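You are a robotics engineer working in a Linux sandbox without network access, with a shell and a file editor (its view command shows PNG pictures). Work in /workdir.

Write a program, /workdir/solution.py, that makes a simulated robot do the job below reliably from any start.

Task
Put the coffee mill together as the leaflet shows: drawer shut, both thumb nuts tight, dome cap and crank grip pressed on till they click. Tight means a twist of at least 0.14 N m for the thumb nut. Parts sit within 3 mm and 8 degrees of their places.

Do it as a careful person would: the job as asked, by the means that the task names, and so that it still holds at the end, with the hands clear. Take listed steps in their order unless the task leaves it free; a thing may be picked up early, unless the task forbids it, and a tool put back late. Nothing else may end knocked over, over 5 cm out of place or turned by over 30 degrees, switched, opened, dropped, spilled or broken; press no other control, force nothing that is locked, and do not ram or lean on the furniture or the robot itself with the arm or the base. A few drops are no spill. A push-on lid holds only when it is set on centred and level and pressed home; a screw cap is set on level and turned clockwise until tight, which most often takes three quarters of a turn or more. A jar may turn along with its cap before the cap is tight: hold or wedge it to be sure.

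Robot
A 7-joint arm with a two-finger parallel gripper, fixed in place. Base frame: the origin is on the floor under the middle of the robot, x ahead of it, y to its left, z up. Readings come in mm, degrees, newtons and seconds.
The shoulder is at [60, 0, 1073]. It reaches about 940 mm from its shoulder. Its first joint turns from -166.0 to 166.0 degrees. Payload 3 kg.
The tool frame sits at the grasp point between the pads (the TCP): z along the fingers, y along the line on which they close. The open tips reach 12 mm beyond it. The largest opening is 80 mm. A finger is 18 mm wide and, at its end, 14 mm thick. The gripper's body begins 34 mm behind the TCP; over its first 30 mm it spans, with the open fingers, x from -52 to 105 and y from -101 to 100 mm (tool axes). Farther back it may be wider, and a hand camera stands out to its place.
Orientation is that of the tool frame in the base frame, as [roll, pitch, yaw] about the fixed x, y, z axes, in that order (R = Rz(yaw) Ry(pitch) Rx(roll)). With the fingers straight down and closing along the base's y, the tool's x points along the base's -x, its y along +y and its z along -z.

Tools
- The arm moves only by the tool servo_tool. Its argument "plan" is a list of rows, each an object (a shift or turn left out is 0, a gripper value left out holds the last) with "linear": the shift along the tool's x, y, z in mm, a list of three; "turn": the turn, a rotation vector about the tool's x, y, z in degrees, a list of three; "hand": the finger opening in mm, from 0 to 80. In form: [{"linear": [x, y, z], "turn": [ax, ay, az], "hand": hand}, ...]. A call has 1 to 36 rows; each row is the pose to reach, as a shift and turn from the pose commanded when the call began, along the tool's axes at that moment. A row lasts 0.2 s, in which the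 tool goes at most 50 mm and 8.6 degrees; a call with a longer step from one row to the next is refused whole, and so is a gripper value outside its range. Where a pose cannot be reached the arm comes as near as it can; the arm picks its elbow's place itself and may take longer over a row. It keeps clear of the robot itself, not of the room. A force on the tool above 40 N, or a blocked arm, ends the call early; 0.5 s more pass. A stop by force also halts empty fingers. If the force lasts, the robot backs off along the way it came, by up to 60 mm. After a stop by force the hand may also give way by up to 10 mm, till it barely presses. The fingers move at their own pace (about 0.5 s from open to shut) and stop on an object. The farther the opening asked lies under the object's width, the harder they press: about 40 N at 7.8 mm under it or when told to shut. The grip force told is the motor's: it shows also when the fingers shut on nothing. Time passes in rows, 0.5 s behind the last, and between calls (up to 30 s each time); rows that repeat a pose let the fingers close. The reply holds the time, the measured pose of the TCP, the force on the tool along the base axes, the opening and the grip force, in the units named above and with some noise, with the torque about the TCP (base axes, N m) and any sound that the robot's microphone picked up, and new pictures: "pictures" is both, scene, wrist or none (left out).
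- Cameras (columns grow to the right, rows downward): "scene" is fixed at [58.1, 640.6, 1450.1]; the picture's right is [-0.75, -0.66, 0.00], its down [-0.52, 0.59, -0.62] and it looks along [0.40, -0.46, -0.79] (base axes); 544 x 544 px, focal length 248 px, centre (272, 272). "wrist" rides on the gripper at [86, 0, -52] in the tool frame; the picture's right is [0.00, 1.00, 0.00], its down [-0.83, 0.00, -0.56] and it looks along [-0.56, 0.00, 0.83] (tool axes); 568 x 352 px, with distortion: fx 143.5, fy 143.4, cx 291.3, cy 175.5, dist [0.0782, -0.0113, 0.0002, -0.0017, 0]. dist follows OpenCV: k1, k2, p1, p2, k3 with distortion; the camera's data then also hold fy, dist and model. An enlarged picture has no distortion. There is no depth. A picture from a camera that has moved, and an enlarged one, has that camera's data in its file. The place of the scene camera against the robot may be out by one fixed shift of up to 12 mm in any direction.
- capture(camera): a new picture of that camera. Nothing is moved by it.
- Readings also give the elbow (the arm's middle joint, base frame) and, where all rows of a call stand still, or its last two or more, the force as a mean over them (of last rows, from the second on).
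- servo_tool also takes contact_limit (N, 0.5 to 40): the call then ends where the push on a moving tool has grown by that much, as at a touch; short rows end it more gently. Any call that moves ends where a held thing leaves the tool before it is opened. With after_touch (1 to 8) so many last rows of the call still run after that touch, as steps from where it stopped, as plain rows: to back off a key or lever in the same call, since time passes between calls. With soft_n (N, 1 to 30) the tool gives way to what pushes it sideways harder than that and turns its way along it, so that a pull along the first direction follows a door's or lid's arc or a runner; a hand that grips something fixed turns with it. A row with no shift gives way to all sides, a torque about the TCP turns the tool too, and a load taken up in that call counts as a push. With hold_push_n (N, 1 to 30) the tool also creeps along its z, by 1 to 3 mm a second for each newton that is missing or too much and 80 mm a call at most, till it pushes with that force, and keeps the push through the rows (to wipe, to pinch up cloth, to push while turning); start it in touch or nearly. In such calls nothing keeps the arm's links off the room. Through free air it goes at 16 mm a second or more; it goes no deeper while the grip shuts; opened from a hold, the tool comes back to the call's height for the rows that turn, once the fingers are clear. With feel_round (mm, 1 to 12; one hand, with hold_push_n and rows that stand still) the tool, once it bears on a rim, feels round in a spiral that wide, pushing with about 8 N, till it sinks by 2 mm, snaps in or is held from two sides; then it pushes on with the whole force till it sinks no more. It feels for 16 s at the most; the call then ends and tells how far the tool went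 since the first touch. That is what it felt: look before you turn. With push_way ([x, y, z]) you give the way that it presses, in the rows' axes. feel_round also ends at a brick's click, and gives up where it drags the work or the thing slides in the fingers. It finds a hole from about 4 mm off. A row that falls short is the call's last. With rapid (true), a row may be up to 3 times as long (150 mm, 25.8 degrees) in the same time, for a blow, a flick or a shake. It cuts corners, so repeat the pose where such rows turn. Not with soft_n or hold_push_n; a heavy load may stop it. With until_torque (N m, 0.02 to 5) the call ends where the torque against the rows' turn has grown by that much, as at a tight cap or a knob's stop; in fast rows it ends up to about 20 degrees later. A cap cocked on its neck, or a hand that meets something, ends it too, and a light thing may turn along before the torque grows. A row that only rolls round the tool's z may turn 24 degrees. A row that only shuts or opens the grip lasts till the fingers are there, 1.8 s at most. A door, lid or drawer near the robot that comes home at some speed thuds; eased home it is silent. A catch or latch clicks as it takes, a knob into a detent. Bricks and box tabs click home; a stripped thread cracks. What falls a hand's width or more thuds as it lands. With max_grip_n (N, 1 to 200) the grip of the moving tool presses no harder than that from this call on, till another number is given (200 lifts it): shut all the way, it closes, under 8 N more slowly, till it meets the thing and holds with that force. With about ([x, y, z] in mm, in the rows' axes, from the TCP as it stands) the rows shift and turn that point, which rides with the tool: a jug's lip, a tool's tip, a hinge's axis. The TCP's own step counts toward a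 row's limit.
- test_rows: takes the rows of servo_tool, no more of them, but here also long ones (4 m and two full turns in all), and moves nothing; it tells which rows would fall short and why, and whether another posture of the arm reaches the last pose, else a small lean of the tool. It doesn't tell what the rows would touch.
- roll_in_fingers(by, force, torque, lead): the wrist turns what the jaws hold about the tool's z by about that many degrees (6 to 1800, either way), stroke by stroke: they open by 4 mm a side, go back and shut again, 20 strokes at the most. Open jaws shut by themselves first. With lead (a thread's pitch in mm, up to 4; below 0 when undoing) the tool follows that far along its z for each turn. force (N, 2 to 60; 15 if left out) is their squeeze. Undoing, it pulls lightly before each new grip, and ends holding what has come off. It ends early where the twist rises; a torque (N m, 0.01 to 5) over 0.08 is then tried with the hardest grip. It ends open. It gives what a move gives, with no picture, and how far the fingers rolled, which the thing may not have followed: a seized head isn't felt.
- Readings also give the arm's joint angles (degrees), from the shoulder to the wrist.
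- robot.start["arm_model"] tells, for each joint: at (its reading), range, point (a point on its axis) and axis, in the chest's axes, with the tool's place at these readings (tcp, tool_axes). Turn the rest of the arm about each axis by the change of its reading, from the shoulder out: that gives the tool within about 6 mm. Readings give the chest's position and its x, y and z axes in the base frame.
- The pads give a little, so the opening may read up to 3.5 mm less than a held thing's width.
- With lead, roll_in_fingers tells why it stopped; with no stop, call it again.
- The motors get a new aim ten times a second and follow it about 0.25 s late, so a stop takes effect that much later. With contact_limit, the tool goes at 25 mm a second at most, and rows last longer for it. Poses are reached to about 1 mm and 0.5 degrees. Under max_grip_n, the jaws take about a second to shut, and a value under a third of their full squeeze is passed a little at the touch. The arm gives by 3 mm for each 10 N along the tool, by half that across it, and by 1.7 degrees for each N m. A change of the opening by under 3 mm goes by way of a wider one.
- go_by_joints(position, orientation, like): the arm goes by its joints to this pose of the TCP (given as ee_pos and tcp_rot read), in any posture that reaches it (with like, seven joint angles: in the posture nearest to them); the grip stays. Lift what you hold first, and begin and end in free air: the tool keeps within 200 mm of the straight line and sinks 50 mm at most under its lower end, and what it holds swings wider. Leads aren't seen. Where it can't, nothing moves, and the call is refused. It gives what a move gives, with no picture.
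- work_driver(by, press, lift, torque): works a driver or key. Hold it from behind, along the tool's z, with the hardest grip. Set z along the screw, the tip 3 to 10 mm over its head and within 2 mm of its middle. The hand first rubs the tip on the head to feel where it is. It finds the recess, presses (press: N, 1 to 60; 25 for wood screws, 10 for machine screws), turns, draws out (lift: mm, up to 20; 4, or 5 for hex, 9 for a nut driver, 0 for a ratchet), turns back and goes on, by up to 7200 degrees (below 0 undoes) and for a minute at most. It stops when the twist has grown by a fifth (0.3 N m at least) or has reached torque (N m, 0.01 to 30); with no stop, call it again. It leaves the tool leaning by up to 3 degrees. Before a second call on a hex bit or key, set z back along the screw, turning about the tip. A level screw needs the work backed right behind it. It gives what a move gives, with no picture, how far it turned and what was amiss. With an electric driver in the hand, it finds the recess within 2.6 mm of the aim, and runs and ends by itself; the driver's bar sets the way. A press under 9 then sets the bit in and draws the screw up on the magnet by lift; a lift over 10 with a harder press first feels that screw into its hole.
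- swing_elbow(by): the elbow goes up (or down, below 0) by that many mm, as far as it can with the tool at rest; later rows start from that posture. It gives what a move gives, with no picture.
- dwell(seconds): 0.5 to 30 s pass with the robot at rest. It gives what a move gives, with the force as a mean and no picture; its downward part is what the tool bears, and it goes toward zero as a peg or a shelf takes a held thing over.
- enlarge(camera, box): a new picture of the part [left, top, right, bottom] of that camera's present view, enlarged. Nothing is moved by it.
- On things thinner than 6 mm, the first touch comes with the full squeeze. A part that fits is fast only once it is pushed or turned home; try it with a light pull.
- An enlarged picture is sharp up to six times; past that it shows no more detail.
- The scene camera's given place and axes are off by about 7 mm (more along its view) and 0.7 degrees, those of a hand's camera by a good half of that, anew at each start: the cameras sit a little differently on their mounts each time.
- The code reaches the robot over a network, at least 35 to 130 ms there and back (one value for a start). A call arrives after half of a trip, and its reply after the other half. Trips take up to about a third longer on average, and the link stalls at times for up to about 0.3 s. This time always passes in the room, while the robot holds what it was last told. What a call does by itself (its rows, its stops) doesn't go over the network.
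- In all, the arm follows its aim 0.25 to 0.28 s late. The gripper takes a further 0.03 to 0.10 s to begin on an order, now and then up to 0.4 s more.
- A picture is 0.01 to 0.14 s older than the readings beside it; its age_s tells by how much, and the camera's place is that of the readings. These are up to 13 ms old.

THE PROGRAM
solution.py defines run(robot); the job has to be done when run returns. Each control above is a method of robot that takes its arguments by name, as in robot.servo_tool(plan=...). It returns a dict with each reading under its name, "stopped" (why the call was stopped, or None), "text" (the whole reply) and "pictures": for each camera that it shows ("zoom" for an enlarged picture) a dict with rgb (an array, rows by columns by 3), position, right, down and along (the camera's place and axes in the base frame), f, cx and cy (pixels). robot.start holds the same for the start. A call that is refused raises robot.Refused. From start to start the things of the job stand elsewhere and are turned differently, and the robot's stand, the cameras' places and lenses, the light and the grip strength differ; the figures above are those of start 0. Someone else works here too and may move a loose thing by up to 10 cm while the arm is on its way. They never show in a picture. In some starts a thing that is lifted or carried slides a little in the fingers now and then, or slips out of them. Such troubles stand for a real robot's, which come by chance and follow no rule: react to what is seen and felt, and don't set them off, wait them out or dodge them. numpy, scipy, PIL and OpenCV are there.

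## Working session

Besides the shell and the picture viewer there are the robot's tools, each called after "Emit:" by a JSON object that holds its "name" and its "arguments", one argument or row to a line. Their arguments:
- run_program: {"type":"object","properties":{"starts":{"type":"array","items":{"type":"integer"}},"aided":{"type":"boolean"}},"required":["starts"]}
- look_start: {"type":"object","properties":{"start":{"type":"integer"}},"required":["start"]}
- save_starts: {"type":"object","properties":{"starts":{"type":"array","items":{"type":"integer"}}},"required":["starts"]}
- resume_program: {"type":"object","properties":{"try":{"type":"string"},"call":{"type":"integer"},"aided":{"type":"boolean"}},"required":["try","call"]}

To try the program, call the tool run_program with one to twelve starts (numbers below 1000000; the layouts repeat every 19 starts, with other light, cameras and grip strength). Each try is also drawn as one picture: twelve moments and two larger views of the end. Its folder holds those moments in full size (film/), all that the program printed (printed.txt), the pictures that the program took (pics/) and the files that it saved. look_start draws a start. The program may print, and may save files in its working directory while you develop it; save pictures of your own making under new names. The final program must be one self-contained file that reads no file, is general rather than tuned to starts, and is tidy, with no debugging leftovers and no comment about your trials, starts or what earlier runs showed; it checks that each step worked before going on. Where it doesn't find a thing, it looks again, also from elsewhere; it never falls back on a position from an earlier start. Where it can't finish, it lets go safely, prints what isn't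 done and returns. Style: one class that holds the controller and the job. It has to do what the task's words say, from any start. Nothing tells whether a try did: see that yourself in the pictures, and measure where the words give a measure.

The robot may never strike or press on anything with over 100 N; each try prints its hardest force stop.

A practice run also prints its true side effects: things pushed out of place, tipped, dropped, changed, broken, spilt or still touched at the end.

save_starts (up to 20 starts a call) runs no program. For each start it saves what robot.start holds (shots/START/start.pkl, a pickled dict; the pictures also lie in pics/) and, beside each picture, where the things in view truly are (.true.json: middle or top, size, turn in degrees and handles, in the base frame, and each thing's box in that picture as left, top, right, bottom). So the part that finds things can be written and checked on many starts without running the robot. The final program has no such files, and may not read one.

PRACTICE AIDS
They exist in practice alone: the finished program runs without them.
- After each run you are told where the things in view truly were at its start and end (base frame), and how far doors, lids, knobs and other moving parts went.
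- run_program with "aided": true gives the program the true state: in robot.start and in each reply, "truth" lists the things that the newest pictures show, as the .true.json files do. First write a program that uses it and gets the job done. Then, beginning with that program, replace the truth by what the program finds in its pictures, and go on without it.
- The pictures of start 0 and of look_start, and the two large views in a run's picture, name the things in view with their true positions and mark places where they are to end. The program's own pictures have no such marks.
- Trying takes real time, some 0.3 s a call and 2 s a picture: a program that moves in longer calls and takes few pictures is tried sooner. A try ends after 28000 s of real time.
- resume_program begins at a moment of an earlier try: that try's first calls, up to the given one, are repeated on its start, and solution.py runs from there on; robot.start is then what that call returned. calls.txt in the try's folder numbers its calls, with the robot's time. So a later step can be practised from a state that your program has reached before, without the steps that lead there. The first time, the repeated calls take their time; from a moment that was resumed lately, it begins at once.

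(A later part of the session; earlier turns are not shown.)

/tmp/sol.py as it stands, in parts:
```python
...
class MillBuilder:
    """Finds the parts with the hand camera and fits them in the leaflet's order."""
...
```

```bash
cd /workdir && ls && ls dev src 2>/dev/null | head -100
```

```text
dev
pics
runs
shots
solution.py
src
start0
dev:
acc.py
base.py
bias.py
build.py
cal.pkl
det.py
dr.py
ed.py
endoff.py
exp1.py
fallen.py
fallen0.pkl
fallen1.pkl
fs.py
h_a.py
h_b.py
h_drop.py
h_log.py
h_nut.py
h_survey.py
h_tip.py
he.py
hl.py
holds.py
hyp.py
lay.py
lib.py
lk.py
m1.py
m2.py
m3.py
maps.py
meas.py
mont.py
nuts.py
off.py
orth.py
pics.py
pl.py
q.py
rank.py
seg.sh
sh.sh
slips.py
solution_036.py
st.py
sw.py
tb.py
tidy.py
tl.sh
top.py
why.py
why2.py

src:
0_head.py
a_geometry.py
b_shapes.py
c_pictures.py
d_fitting.py
e_finding.py
g_hand.py
m1_motion.py
m2_seeing.py
m3_planning.py
m4_job.py
```

```bash
cd /workdir && cat dev/build.py && cat dev/tidy.py && wc -l dev/solution_036.py solution.py
```

```text
import glob,sys
def source(): return ''.join(open(f).read() for f in sorted(glob.glob('/workdir/src/*.py')))
if __name__=='__main__':
    s=source()
    if not sys.argv[1:]: s=''.join(l for l in s.splitlines(True) if 'self.note(' not in l)
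    for h in sys.argv[1:]: s+='\n\n'+open(f'/workdir/dev/{h}.py').read()
    compile(s,'solution.py','exec'); open('/workdir/solution.py','w').write(s); print(len(s.splitlines()),'lines')
import ast,re,collections
s=open('/workdir/solution.py').read(); t=ast.parse(s)
for i,l in enumerate(s.splitlines(),1):
    if len(l)>120 or l!=l.rstrip(): print('LONG',i,len(l),l)
C=collections.Counter(re.findall(r'[A-Za-z_]\w*',s))
for n in ast.walk(t):
    if isinstance(n,(ast.FunctionDef,ast.ClassDef)) and C[n.name]<2: print('unused def',n.name)
    if isinstance(n,(ast.Import,ast.ImportFrom)):
        for a in n.names:
            if C[a.asname or a.name]<2: print('unused import',a.name)
    if isinstance(n,ast.FunctionDef):
        st={x.id for x in ast.walk(n) if isinstance(x,ast.Name) and isinstance(x.ctx,ast.Store)}|{a.arg for a in n.args.args}
        ld={x.id for x in ast.walk(n) if isinstance(x,ast.Name) and isinstance(x.ctx,ast.Load)}
        for u in st-ld-{'_','self'}: print('unused local',n.name,u)
G={x.id for n in t.body if isinstance(n,ast.Assign) for x in ast.walk(n) if isinstance(x,ast.Name) and isinstance(x.ctx,ast.Store)}
L={x.id for x in ast.walk(t) if isinstance(x,ast.Name) and isinstance(x.ctx,ast.Load)}
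print('unused globals',G-L)
import builtins
D={x.id for x in ast.walk(t) if isinstance(x,ast.Name) and isinstance(x.ctx,ast.Store)}|{x.arg for x in ast.walk(t) if isinstance(x,ast.arg)}|{x.name for x in ast.walk(t) if isinstance(x,(ast.FunctionDef,ast.ClassDef,ast.ExceptHandler))}|{a.asname or a.name for x in ast.walk(t) if isinstance(x,(ast.Import,ast.ImportFrom)) for a in x.names}
print('undefined',L-D-set(dir(builtins)))
A={x.attr for x in ast.walk(t) if isinstance(x,ast.Attribute) and isinstance(x.ctx,ast.Store)}|{k.arg for x in ast.walk(t) if isinstance(x,ast.Call) and getattr(x.func,'id','')=='Record' for k in x.keywords}
print('unused attrs',A-{x.attr for x in ast.walk(t) if isinstance(x,ast.Attribute) and isinstance(x.ctx,ast.Load)})
print('classes',[n.name for n in ast.walk(t) if isinstance(n,ast.ClassDef)])
  1842 dev/solution_036.py
  1914 solution.py
  3756 total
```

```bash
cd /workdir && python3 dev/build.py && python3 dev/tidy.py && diff dev/solution_036.py solution.py; cat src/0_head.py src/m4_job.py | head -420
```

```text
1850 lines
unused def __init__
unused globals {'_'}
undefined set()
unused attrs set()
classes ['MillBuilder']
590,592c590,593
<     """How well the views bear the part out, by its edges and its colour."""
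<     votes = colour_votes(part, views, others, tone)
<     part.score = edge_score(part, views, others) * min(1, votes.sum() / (len(votes) + 3) / 0.6)
---
>     """How well the views bear the part out, by its edges and its colour; a single sighting counts for little."""
>     votes, sightings = colour_votes(part, views, others, tone), sum(shows(view, middle_of(part), 0) for view in views)
>     trust = min(1, votes.sum() / (len(votes) + 3) / 0.6) * min(1, 0.1 + 0.4 * sightings)
>     part.score = trust * edge_score(part, views, others)
737,739c738,741
<         for part in sorted(fits, key=lambda part: -part.score)[:small]:
<             fits += best_fits(rolled_over(part), 500, floor, views, others, tone)
<     return max(fits, key=lambda part: part.score, default=None)
---
>         for part in sorted(fits, key=lambda part: -part.score)[:1]:
>             fits += (best_fits(rolled_over(part), 500, floor, views, others, tone) if small
>                      else [best_turned(part, views, others, tone)])
>     return max(fits, key=lambda part: part.score * (1.12 if part.slack == STANDING else 1), default=None)
766c768,770
<     """Cells of the table top, and how high whatever else stands there may be; leaflets lean on the wall."""
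---
>     """Cells of the table top, and how high whatever else stands there may be; leaflets lean on the wall.
> 
>     A patch that lies wholly beside a tall part is table that this part hides."""
770,772c774,778
<     if parts:
<         taken &= KDTree(cloud_of(parts)[:, :2]).query(cells[..., :2])[0] > 12
<     taken = ndimage.binary_dilation(ndimage.binary_opening(taken, np.ones((4, 4))))
---
>     points = cloud_of(parts)
>     off_parts, off_tall = (KDTree(chosen[:, :2]).query(cells[..., :2])[0]
>                            for chosen in (points, points[points[:, 2] > table.frame[2, 3] + 60]))
>     taken = ndimage.binary_opening(taken & (off_parts > 12), np.ones((4, 4)))
>     taken = ndimage.binary_dilation(ndimage.binary_propagation(taken & (off_tall > 65), mask=taken))
1339,1340c1345,1347
<         From an offset, one finger sweeps the part in as the hand shuts."""
<         ways = [(width + 14, 0), (width + 7, 0)] + [(80, side * (73 - width) / 2) for side in (-1, 1) if fine]
---
>         From an offset, which must not lie downhill, one finger sweeps the part in as the hand shuts."""
>         ways = [(width + 14, 0), (width + 7, 0)]
>         ways += [(80, side * (73 - width) / 2) for side in (-1, 1) if fine and side * pick[2, 1] > -0.04]
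1603c1610
<         """Brings the held part onto the mill till it bears; tells whether it went on."""
---
>         """Brings the held part onto the mill till it bears; False if it slides in the fingers on the way."""
1627,1628c1634,1636
<         self.set_aside(self.held)
<         return False
---
>         self.set_aside(plan.part)
>         self.forget(plan.part)
>         raise RuntimeError(f"the {name_of(step.kind)} does not go on")
1645c1653
<         raise RuntimeError(f"the {name_of(step.kind)} does not go on")
---
>         raise RuntimeError(f"no grasp on the {name_of(step.kind)} serves")
1670c1678
<             require(len(headings) > 3, "there is no room to turn the thumb nut")
---
>             require(len(headings) > 2, "there is no room to turn the thumb nut")
"""Puts the coffee mill together. Lengths are in mm, angles in degrees, forces in newtons."""

from contextlib import suppress
from functools import cache
from itertools import cycle, product
from types import SimpleNamespace as Record

import cv2
import numpy as np
from numpy.linalg import norm
from scipy import ndimage
from scipy.spatial import KDTree
from scipy.spatial.transform import Rotation


    # ------------------------------------------------------------ handling

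    def grip(self, plan):
        """Goes over a loose part, sees that it is still there, and shuts the fingers on it."""
        part, width = plan.part, HOLDS[plan.part.kind][0]
        hold = inverse(part.frame) @ plan.pick
        above = pose(max(40, cloud_of([part])[:, 2].max() - plan.pick[2, 3] + 30) * UP)
        self.unwind()
        self.set_fingers(plan.opening)
        self.travel(above @ plan.pick @ plan.offset)
        self.sight(part)
        self.move(above @ part.frame @ hold @ plan.offset)
        self.creep(part.frame @ hold @ plan.offset)
        floor = self.tool[2, 3] + 1.2 if self.reading["stopped"] else 0
        if plan.offset[1, 3]:
            self.ease_fingers(width + 2)
            part.frame = part.frame @ hold @ plan.offset @ inverse(hold)
        self.sight(part, 3)
        goal = part.frame @ hold
        goal[2, 3] = max(goal[2, 3], floor, self.tool[2, 3] - 1)
        self.move(goal)
        for _ in range(2):
            if (goal - self.tool)[2, 3] > 0.5 or self.reading["ft_force"][2] > 1.8:
                self.rise(1)
        self.set_fingers(0)
        if not width - 4 < self.reading["opening"] < width + 2:
            self.set_fingers(plan.opening)
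            raise RuntimeError(f"the fingers missed the {name_of(part.kind)}")
        miss = (inverse(self.tool) @ part.frame @ hold)[:3, 3]
        self.held, self.in_hand, self.sounds = part, pose(miss * (1, 0, 1)) @ inverse(hold), ""

    def pick_up(self, plan):
        self.grip(plan)
        self.move(moved(self.aim, 25 * UP), 5)
        self.check_hold()

    def let_go(self):
        part, self.held = self.held, None
        part.frame, part.hold = self.tool @ self.in_hand, inverse(self.in_hand)
        self.set_fingers(HOLDS[part.kind][0] + 8)
        return part

    def set_down(self, depth):
        """Lowers the held part till it bears, lets go and rises."""
        self.feel(moved(self.aim, -depth * UP), 8 if self.held.kind == "case" else 4, 1.5)
        self.let_go()
        self.rise(50)

    def set_aside(self, part, sites=None):
        """Puts a part down in the open, where it is out of the case's way and can be gripped afresh."""
        sites = sites or [self.part("case").frame]
        if not self.held:
            self.pick_up(self.plan_aside(part, sites))
        plan = self.plan_aside(part, sites)
        self.travel(moved(plan.place, 20 * UP))
        self.set_down(26)
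        part.frame, part.slack = plan.rest, STANDING
        self.sight(part)

    def site_case(self):
        """Turns and shifts the case to where the drawer can go in and the hand has room."""
        plan = self.plan_site()
        if plan:
            for part in plan.in_the_way:
                self.set_aside(part, plan.way[::8])
            self.grip(plan)
            way = [frame @ inverse(self.in_hand) for frame in plan.way]
            self.move(way[0], 3)
            require(self.follow(way), "the case met something")
            self.set_down((way[-1] - plan.place)[2, 3] + 3)
            plan.part.frame = plan.seat
            self.sight(plan.part)

    def pin_offset(self, step):
        """How far the tip of the crank's pin stands off the line over the grip's seat."""
        crank, spot = self.part("crank", fitted=True), apply(self.part("case").frame, step.seat[:3, 3] + step.entry)
        seen = make_part("crank", crank.frame, (1, 1, 0.05, 0.1, 0.1, 3))
        track(seen, [self.look_at(spot + 25 * CORNERS)], self.others(crank), 3)
        return (apply(seen.frame, (CRANK_THROW, 0, seen.body.high[2])) - spot) * (1, 1, 0)

    def advance(self, goal, way, force):
        """Feels its way to a pose, going on after a graze; tells how far short of it the tool stays."""
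        short = np.inf
        while True:
            free = self.feel(goal, force, 0.3 * force)
            before, short = short, (goal - self.tool)[:3, 3] @ way
            if free or short < 3 or before - short < 3:
                return short

    def insert(self, step, plan):
        """Brings the held part onto the mill till it bears; False if it slides in the fingers on the way."""
        case, force = self.part("case"), dict(drawer=3, grip=2).get(step.kind, 5)
        seat, out = inverse(case.frame) @ plan.seat, case.frame[:3, :3] @ unit(step.entry)
        entry = norm(step.entry) - DRAWER_LEFT_OUT * (step.kind == "drawer")

        def tool_at(distance, offset=0):
            return pose(out * distance + offset) @ case.frame @ seat @ inverse(self.in_hand)

        for peck in apply(pose(turn=turn_onto(UP, out)), PECKS):
            self.travel(tool_at(entry + 10, 30 * UP))
            self.sight_mill()
            if not self.check_hold():
                return False
            self.creep(tool_at(entry + 6), 8)
            if not self.check_hold():
                return False
            if step.kind != "drawer":
                self.sight_mill()
            offset = peck + (self.pin_offset(step) if step.kind == "grip" else 0)
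            self.move(tool_at(entry + 3, offset))
            short = self.advance(tool_at(-2, offset), -out, force) - 2
            self.note("short", step.kind, short, offset)
            if short - step.proud < min(4, 0.35 * (entry - step.proud)):
                return True
            self.move(tool_at(entry + 6, offset), 4)
        self.set_aside(plan.part)
        self.forget(plan.part)
        raise RuntimeError(f"the {name_of(step.kind)} does not go on")

    def put_on(self, step):
        """Fetches a part for the step and leaves it on the mill; it is gripped anew where a grasp does not serve."""
        for turn in range(10):
            if step.kind == "drawer" and not self.held:
                self.site_case()
            plan = self.best_plan(step)
            if not plan or turn == 0 and self.strain(plan.place) > AWKWARD:
                self.set_aside(plan.part if plan else self.held or self.part(step.kind))
            elif not self.held:
                self.pick_up(plan)
            elif self.insert(step, plan):
                part = self.let_go()
                part.step = step
                self.rise(50)
                return part
        raise RuntimeError(f"no grasp on the {name_of(step.kind)} serves")

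    # ------------------------------------------------------------ fastening

    def shut(self, drawer):
        """Pushes the drawer's front home with a finger on each side of the knob."""
        case = self.part("case")
        home, inward = drawer.step.seat @ pose((0, -18.5, 1)) @ drawer.hold, case.frame[:3, 1]
        start = pose((0, -DRAWER_LEFT_OUT - 12, 0)) @ home
        self.set_fingers(28)
        self.travel(moved(case.frame @ start, 40 * UP))
        self.creep(case.frame @ start)
        self.advance(moved(case.frame @ home, 3 * inward), inward, 3)
        self.note("shut", (case.frame @ home - self.tool)[:3, 3] @ inward)
        self.move(moved(self.aim, -8 * inward), 4)
        self.rise(70)

    def tighten(self, nut):
        """Runs a nut down in quick light strokes, then turns it slowly till it has twice borne the torque.

        Where the fingers slip first, less is asked, but still more than makes the nut tight."""
        case, step, torque, borne = self.part("case"), nut.step, NUT_TORQUE, 0
        width, height = HOLDS["nut"][0], HOLDS["nut"][1][0] + tip_depth(0)

        def next_stroke():
            headings = self.nut_stroke(step, case.frame, self.obstacles(self.others(nut)))
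            require(len(headings) > 2, "there is no room to turn the thumb nut")
            return hand_pose(nut.frame[:3, 3] + height * UP, headings[0]), headings[0] - headings[-1]

        nut.frame, nut.slack = case.frame @ step.seat, STANDING
        nut.turned = min(nut.turned, 360 * step.proud / THREAD_PITCH)
        self.set_fingers(width + 9)
        self.travel(moved(next_stroke()[0], 36 * UP))
        while borne < 2:
            to_go = step.proud - nut.turned / 360 * THREAD_PITCH
            require(to_go > -4, "the thumb nut does not get tight")
            nut.frame[2, 3] = (case.frame @ step.seat)[2, 3] + max(0, to_go)
            self.track_mill()
            self.sight(nut)
            start, span = next_stroke()
            self.creep(start)
            if to_go > 0.6:
                self.set_fingers(width - 3.5)
                self.twist(-span, 23)
            else:
                self.set_fingers(0)
                strain = np.mean([self.act("dwell", self.aim, seconds=0.5)["moment"][2] for _ in range(6)])
                self.twist(-span, 2.7, until_torque=float(max(0.1, torque - strain)))
            turned = wrap(heading_of(start) - heading_of(self.tool))
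            nut.turned += turned
            if "torque" in str(self.reading["stopped"]):
                borne = 2 if borne and turned < 36 else 1
            elif borne or to_go < -0.2:
                torque = max(torque - 0.02, LEAST_NUT_TORQUE)
            self.note("stroke", to_go, turned, borne, self.reading["moment"][2], self.reading["finger_force"])
            self.set_fingers(width + 9)
            require(self.twist(turned, 23), "the hand met something on its way")
        self.rise(40)

    def point(self, crank):
        """Swings the crank to the side that the leaflet shows, by nearly shutting the fingers astride its arm."""
        seat, obstacles = self.part("case").frame @ crank.step.seat @ CRANK_SAG, self.obstacles(self.others(crank))
        tools = [hand_pose(apply(seat, (36, 0, 11)), bearing(seat[:3, 0]) + turn) for turn in (0, 180)]
        costs = [self.strain(tool) + self.tightness(tool, 60, obstacles) for tool in tools]
        require(min(costs) < np.inf, "there is no room to swing the crank")
        self.set_fingers(60)
        self.travel(moved(tools[np.argmin(costs)], 50 * UP))
        self.creep(tools[np.argmin(costs)], 2)
        self.ease_fingers(14)
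        self.set_fingers(30)
        self.rise(50)

    def press(self, part):
        """Presses on a part's top with the shut finger tips, by and by harder, till it clicks or is plainly home."""
        spot = apply(self.part("case").frame @ part.step.seat, (part.body.high[2] + tip_depth(0) + 4) * UP)
        tool = self.poses_over(spot, heading_of(self.aim), 0, self.others(part))[0]
        self.set_fingers(0)
        self.travel(moved(tool, 15 * UP))
        self.feel(tool, 2, 1)
        rest = self.act("dwell", self.aim, seconds=1)["mean force"][2]
        for _ in range(35):
            self.follow([moved(self.aim, -0.4 * UP)] * 2)
            self.note("push", (self.tool - tool)[2, 3] + 4, self.reading["mean force"][2] - rest, self.sounds)
            if "snap" in self.sounds or self.reading["mean force"][2] - rest > PRESS_FORCE:
                break
        self.sounds = ""
        self.move(moved(self.aim, 10 * UP), 1.5)
        self.rise(30)

    def inspect(self, part):
        """Looks at a fitted part, from other sides if need be: it is home, turned, proud of its seat or unseen."""
        case, step, verdict = self.part("case"), part.step, "unseen"
        spot, heading = apply(case.frame, step.seat[:3, 3] + 0.6 * step.entry), heading_of(self.aim)
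        spot[2] = cloud_of([case] + [other for other in self.parts if other.step])[:, 2].max() + 35
        slack = (step.sway / 2, step.sway / 2, 1.5, 1, 1, 4) if step.entry[2] else STANDING
        out, span = case.frame[:3, :3] @ unit(step.entry), range(1 - step.sway, step.sway)
        shifts = apply(pose(turn=turn_onto(UP, out)), lattice(span, span, np.arange(-2, 25, 0.6)))
        self.set_fingers(80)
        for tool in self.poses_over(spot, heading if step.entry[2] else bearing(case.frame[:3, 1]), 80, self.parts)[:4]:
            self.travel(tool)
            self.sight_mill()
            seat = min(self.seats(step, case.frame), key=lambda seat: norm(turn_between(seat, part.frame)))
            seat = seat @ CRANK_SAG if part.kind == "crank" else seat
            guesses = [make_part(part.kind, moved(seat, turn=yaw * UP), slack)
                       for yaw in (range(-21, 22, 3) if part.kind == "crank" else [0])]
            views, others = [self.look_at(cloud_of(guesses))], self.others(part)
            seen = max(guesses, key=lambda guess: slide(guess, views, others, shifts))
            track(seen, views, others, 1)
            shift, turn = (seen.frame - seat)[:3, 3], turn_between(seat, seen.frame)
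            self.note("inspect", step.kind, seen.score, case.frame[:3, :3].T @ shift, turn)
            if seen.score > SURE:
                placed = shift @ out < 2.5 and norm(np.cross(shift, out)) < step.sway + 1.5 and norm(turn[:2]) < 5
                part.frame = moved(seat, turn=turn * UP) if placed else seen.frame
                verdict = "home" if placed and abs(turn[2]) < 4 else "turned" if placed else "proud"
                if placed:
                    break
        return verdict

    # ------------------------------------------------------------ the job

    def do_step(self, step):
        """Does what is left to do of one step of the leaflet, and checks it."""
        part = next((part for part in self.parts if part.step is step), None)
        if not part:
            if not self.part(step.kind):
                self.survey([step.kind])
            part = self.put_on(step)
        fasten = dict(drawer=self.shut, nut=self.tighten, cap=self.press, grip=self.press).get(part.kind)
        if fasten and (not part.home or part.kind == "cap"):
            fasten(part)
        verdict = self.inspect(part)
        if verdict == "turned" and part.kind == "crank":
            self.point(part)
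            verdict = self.inspect(part)
        if verdict == "proud" and not fasten:
            part.step = None
        part.home = verdict == "home" and not (part.kind == "cap" and "pop" in self.sounds)
        require(part.home, f"the {name_of(part.kind)} does not sit as it should")

    def recover(self):
        """Backs off from whatever went wrong, and looks the table over anew."""
        if self.held and self.held.kind == "case":
            self.set_down(50)
        if not self.held:
            self.set_fingers(self.reading["opening"] + 8)
        with suppress(RuntimeError):
            self.feel(moved(self.aim, 30 * UP), 15, 4)
        self.unwind()
        self.survey(["case"])

    def take_bearings(self):
        """Finds the table and the parts on it."""
        for camera in ("scene", "wrist", "wrist"):
            try:
                self.locate_table(camera)
                self.first_survey()
                if self.missing():
                    self.survey(["case"])
                return
            except (RuntimeError, self.robot.Refused) as trouble:
                print(f"Looking round: {trouble}.")
        raise RuntimeError("the work is not to be found")

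    def persist(self, step):
        """Does a step, starting over from a fresh look after each trouble."""
        for attempt in range(ATTEMPTS):
            try:
                if attempt:
                    self.recover()
                return self.do_step(step)
            except (RuntimeError, self.robot.Refused) as trouble:
                print(f"Fitting the {name_of(step.kind)}: {trouble}.")
        raise RuntimeError(f"{ATTEMPTS} attempts failed")

    def withdraw(self):
        """Leaves the hand empty and clear of the work."""
        with suppress(RuntimeError, self.robot.Refused):
            if self.held and self.held.kind != "case":
                self.set_aside(self.held)
        with suppress(RuntimeError, self.robot.Refused):
            if self.held:
                self.set_down(self.tool[2, 3] - self.table.frame[2, 3])
            self.set_fingers(self.reading["opening"] + 8)
            self.feel(moved(self.aim, 60 * UP), 15, 4)

    def build(self):
        """Follows the leaflet. The cap is pressed again at the end, since pressing the grip can lever it loose."""
        to_do = LEAFLET + [step for kind in ("crank", "cap", "drawer") for step in LEAFLET if step.kind == kind]
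        try:
            self.take_bearings()
            while to_do:
                self.persist(to_do[0])
                to_do.pop(0)
            print("The coffee mill is put together.")
        except (RuntimeError, LookupError, self.robot.Refused) as trouble:
            print(f"Stopped: {trouble}. Not done: {', '.join(dict.fromkeys(name_of(step.kind) for step in to_do))}.")
        finally:
            self.withdraw()


def run(robot):
    MillBuilder(robot).build()
```

```bash
cd /workdir && cat src/0_head.py src/m4_job.py | tail -n +421; cat dev/h_tip.py
```

```text
_run=run
def run(robot):
    tb=MillBuilder.take_bearings; k=int(abs(robot.start['ee_pos'][0])*10); po=MillBuilder.put_on; ins=MillBuilder.insert
    kinds=[('spindle','nut'),('grip','cap'),('sleeve','grip'),('nut','cap'),('spindle','grip')][k%5]
    def take_bearings(b):
        tb(b); note('TIP',kinds)
        for kind in kinds:
            p=b.part(kind); g=globals(); gr=g['grounded']
            try:
                g['grounded']=lambda body,tip: gr(body,tip@pose(turn=(0,dict(spindle=12,grip=35,nut=45,cap=70,sleeve=70)[kind],0)))
                b.set_aside(p)
            except RuntimeError as e: note('TIPPED',kind,repr(e))
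            g['grounded']=gr
            if not b.held: b.forget(p)
        b.recover()
    def put_on(b,step):
        if step.kind=='wheel' and not hasattr(b,'faked'):
            b.faked=1; b.shift_mill(moved(b.mill_mark().frame,(-35,25,0),10*UP)); note('FAKE'); raise RuntimeError('fake move')
        return po(b,step)
    def insert(b,step,plan):
        if step.kind=='crank': plan.seat=moved(plan.seat,turn=(12 if k%2 else -12)*UP)
        return ins(b,step,plan)
    MillBuilder.take_bearings=take_bearings; MillBuilder.put_on=put_on; MillBuilder.insert=insert
    _run(robot)
```

```bash
cd /workdir && sed -e "s/kinds=\[('spindle','nut').*/kinds=[('spindle',),('spindle','cap')][k%2]/" dev/h_tip.py > dev/h_tip2.py && python3 - <<'E'
s=open('/workdir/dev/h_tip2.py').read()
s=s.replace("; MillBuilder.put_on=put_on; MillBuilder.insert=insert","")
open('/workdir/dev/h_tip2.py','w').write(s)
E
grep -n kinds= dev/h_tip2.py; python3 dev/build.py h_log h_a h_tip2; cat dev/h_log.py dev/h_a.py dev/tl.sh dev/seg.sh
```

```text
4:    kinds=[('spindle',),('spindle','cap')][k%2]
1948 lines
import pickle,time,traceback,os
np.set_printoptions(precision=2,suppress=True,linewidth=220)
LOG=open('log.txt','w',buffering=1)
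TN={'coffee mill case':'case','burr ring':'ring','mill spindle':'spindle','bean hopper':'hopper','spindle sleeve':'sleeve','setting wheel':'wheel','mill crank':'crank','mill drawer':'drawer','thumb nut':'nut','dome cap':'cap','crank grip':'grip','parts block':'block'}
def note(*a): print(*[f'{x:.2f}' if isinstance(x,float) else x for x in a],file=LOG)
MillBuilder.note=staticmethod(note)
class Proxy:
    def __init__(s,robot,n=0): s.r=robot; s.n=n; s.start=robot.start; s.Refused=robot.Refused; s.truth=[]
    def __getattr__(s,k):
        def call(**kw):
            r=getattr(s.r,k)(**kw); s.n+=1
            if r.get('truth'): s.truth=r['truth']
            LAST.n,LAST.truth=s.n,s.truth
            if k not in('enlarge','capture','test_rows'):
                note(' ',s.n,k,len(kw.get('plan',())),{a:b for a,b in kw.items() if a not in('plan','position','orientation','like')} or '',r['clock'],r['ee_pos'],'F',r['ft_force'],'M',r['moment'][2],'o',r['opening'],'q',*np.rint(r['joint angles']).astype(int),str(r['stopped'] or '').replace('the force on the tool changed by as much as was asked','TOUCH').replace('stopped in ','')[:200],'HEARD '+str(r['heard']) if r.get('heard') else '')
            elif r.get('heard'): note(' ',s.n,k,'HEARD',r['heard'])
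            return r
        return call
LAST=Record(n=0,truth=[],view=None)
def keep(tag,v,**k):
    v=dict(vars(v)); v.pop('tones'); v['rgb']=cv2.imencode('.png',v['rgb'])[1]; v['cover']=[(o.kind,o.frame) for o in v['cover']]
    pickle.dump(dict(tag=tag,n=LAST.n,view=v,truth=LAST.truth,**k),open('looks.pkl','ab'))
def watch():
    zm=MillBuilder.zoom
    def zoom(b,*a): LAST.view=zm(b,*a); return LAST.view
    MillBuilder.zoom=zoom
    g=globals(); tr=g['track']
    def track(part,views,others,*a):
        f=part.frame; ok=tr(part,views,others,*a)
        if len(views)==1: keep('track',views[0],kind=part.kind,before=f,after=part.frame,slack=part.slack,others=[(o.kind,o.frame) for o in others],score=part.score)
        note('   track',LAST.n,part.kind,len(views),ok,float(part.score),(part.frame-f)[:3,3],turn_between(f,part.frame)); return ok
    g['track']=track
    ch=MillBuilder.check_hold
    def check_hold(b,*a):
        f=b.in_hand; r=ch(b,*a); p=b.load()[0]; keep('hold',LAST.view,kind=p.kind,before=f,after=b.in_hand,tool=b.tool)
        t=[x for x in b.robot.truth if TN.get(x['name'])==p.kind and 'centre' in x]; t=min(t,key=lambda x:norm(middle_of(p)-x['centre'])) if t else None
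        note('   hold',b.robot.n,p.kind,float(b.held.score),(b.in_hand-f)[:3,3],turn_between(f,b.in_hand),*(['true-est',t['centre']-middle_of(p),'tilt',t.get('tilt'),float(tilt(p.frame))] if t else [])); return r
    MillBuilder.check_hold=check_hold
def save_state(b,tag):
    d={k:v for k,v in vars(b).items() if k not in('robot','parts','held','reading','station_shifts')}
    d['parts']=[{k:(LEAFLET.index(v) if False else [i for i,s in enumerate(LEAFLET) if s is v][0] if k=='step' and v else v) for k,v in vars(p).items() if k!='body'} for p in b.parts]
    d['held']=[i for i,p in enumerate(b.parts) if p is b.held]; d['n']=b.robot.n
    pickle.dump(d,open(f'state_{b.robot.n}.pkl','wb')); note('STATE',b.robot.n,tag)
def load_state(robot,path):
    d=pickle.load(open(path,'rb')); b=MillBuilder.__new__(MillBuilder); vars(b).update(d); b.robot=Proxy(robot,d['n'])
    b.parts=[Record(**p,body=SHAPES[p['kind']]) for p in d['parts']]
    for p in b.parts: vars(p).setdefault('turned',0); p.step=None if p.step is None else LEAFLET[p.step]
    b.held=b.parts[d['held'][0]] if d['held'] else None; b.reading=b.robot.dwell(seconds=.5); b.aim=d.get('aim',b.tool); return b
def run(robot):
    watch(); b=MillBuilder(Proxy(robot)); ds=MillBuilder.do_step; ts=MillBuilder.take_stock
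    def do_step(b,step):
        save_state(b,step.kind)
        try: return ds(b,step)
        except Exception as e: note('TROUBLE',b.robot.n,step.kind,repr(e),' < '.join(f.name for f in traceback.extract_tb(e.__traceback__)[:1:-1])); raise
    def take_stock(b,views):
        ts(b,views); note('STOCK',b.robot.n,*[f'{p.kind[:3]} {p.score:.2f}'+(f'/t{tilt(p.frame):.0f}' if tilt(p.frame)>5 else '') for p in b.parts if not p.step],'MISSING' if b.missing() else '',*b.missing())
        if len(b.shunned)+len(b.missing()) or any(tilt(p.frame)>45 for p in b.parts):
            pickle.dump([{**{k:x for k,x in vars(v).items() if k!='tones'},'rgb':cv2.imencode('.png',v.rgb)[1],'cover':[(o.kind,o.frame) for o in v.cover]} for v in views],open(f'views_{b.robot.n}.pkl','wb')); save_state(b,'stock')
    MillBuilder.do_step=do_step; MillBuilder.take_stock=take_stock
    try: b.build()
    except Exception as e: note(traceback.format_exc()); print(repr(e))
    b.robot.capture(camera='wrist'); note('END',[(TN[t['name']],t['centre'],t['yaw'],t['tilt']) for t in b.robot.truth if t['name'] in TN])
# timeline of a run: steps, shorts, troubles
grep -E "^(STATE|short|TROUBLE|STOCK|inspect|shut)" /workdir/runs/$1/log.txt | grep -v "STATE.*stock" | awk '/^short/{printf " %s", $3; next} /^inspect/{printf " (insp %s)", $3; next} /^STOCK/{printf "\n  STOCK %s", $2; for(i=3;i<=NF;i++) if($i~/\/t|MISS/) printf " %s %s %s",$(i-1),$i,($i~/MISS/?$(i+1):""); next} {printf "\n%s", substr($0,1,150)} END{print ""}'
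#!/bin/bash
# seg.sh RUN from to [grep pattern]
awk -v a=$2 -v b=$3 '/^  [0-9]+ /{n=$1} n>=a && n<=b' /workdir/runs/$1/log.txt | grep -E "${4:-.}" | sed -E 's/servo_tool/sv/; s/ +/ /g; s/\{.contact_limit.: ([0-9.]+)\}/cl\1/; s/, /,/g' | cut -c1-${5:-150}
```

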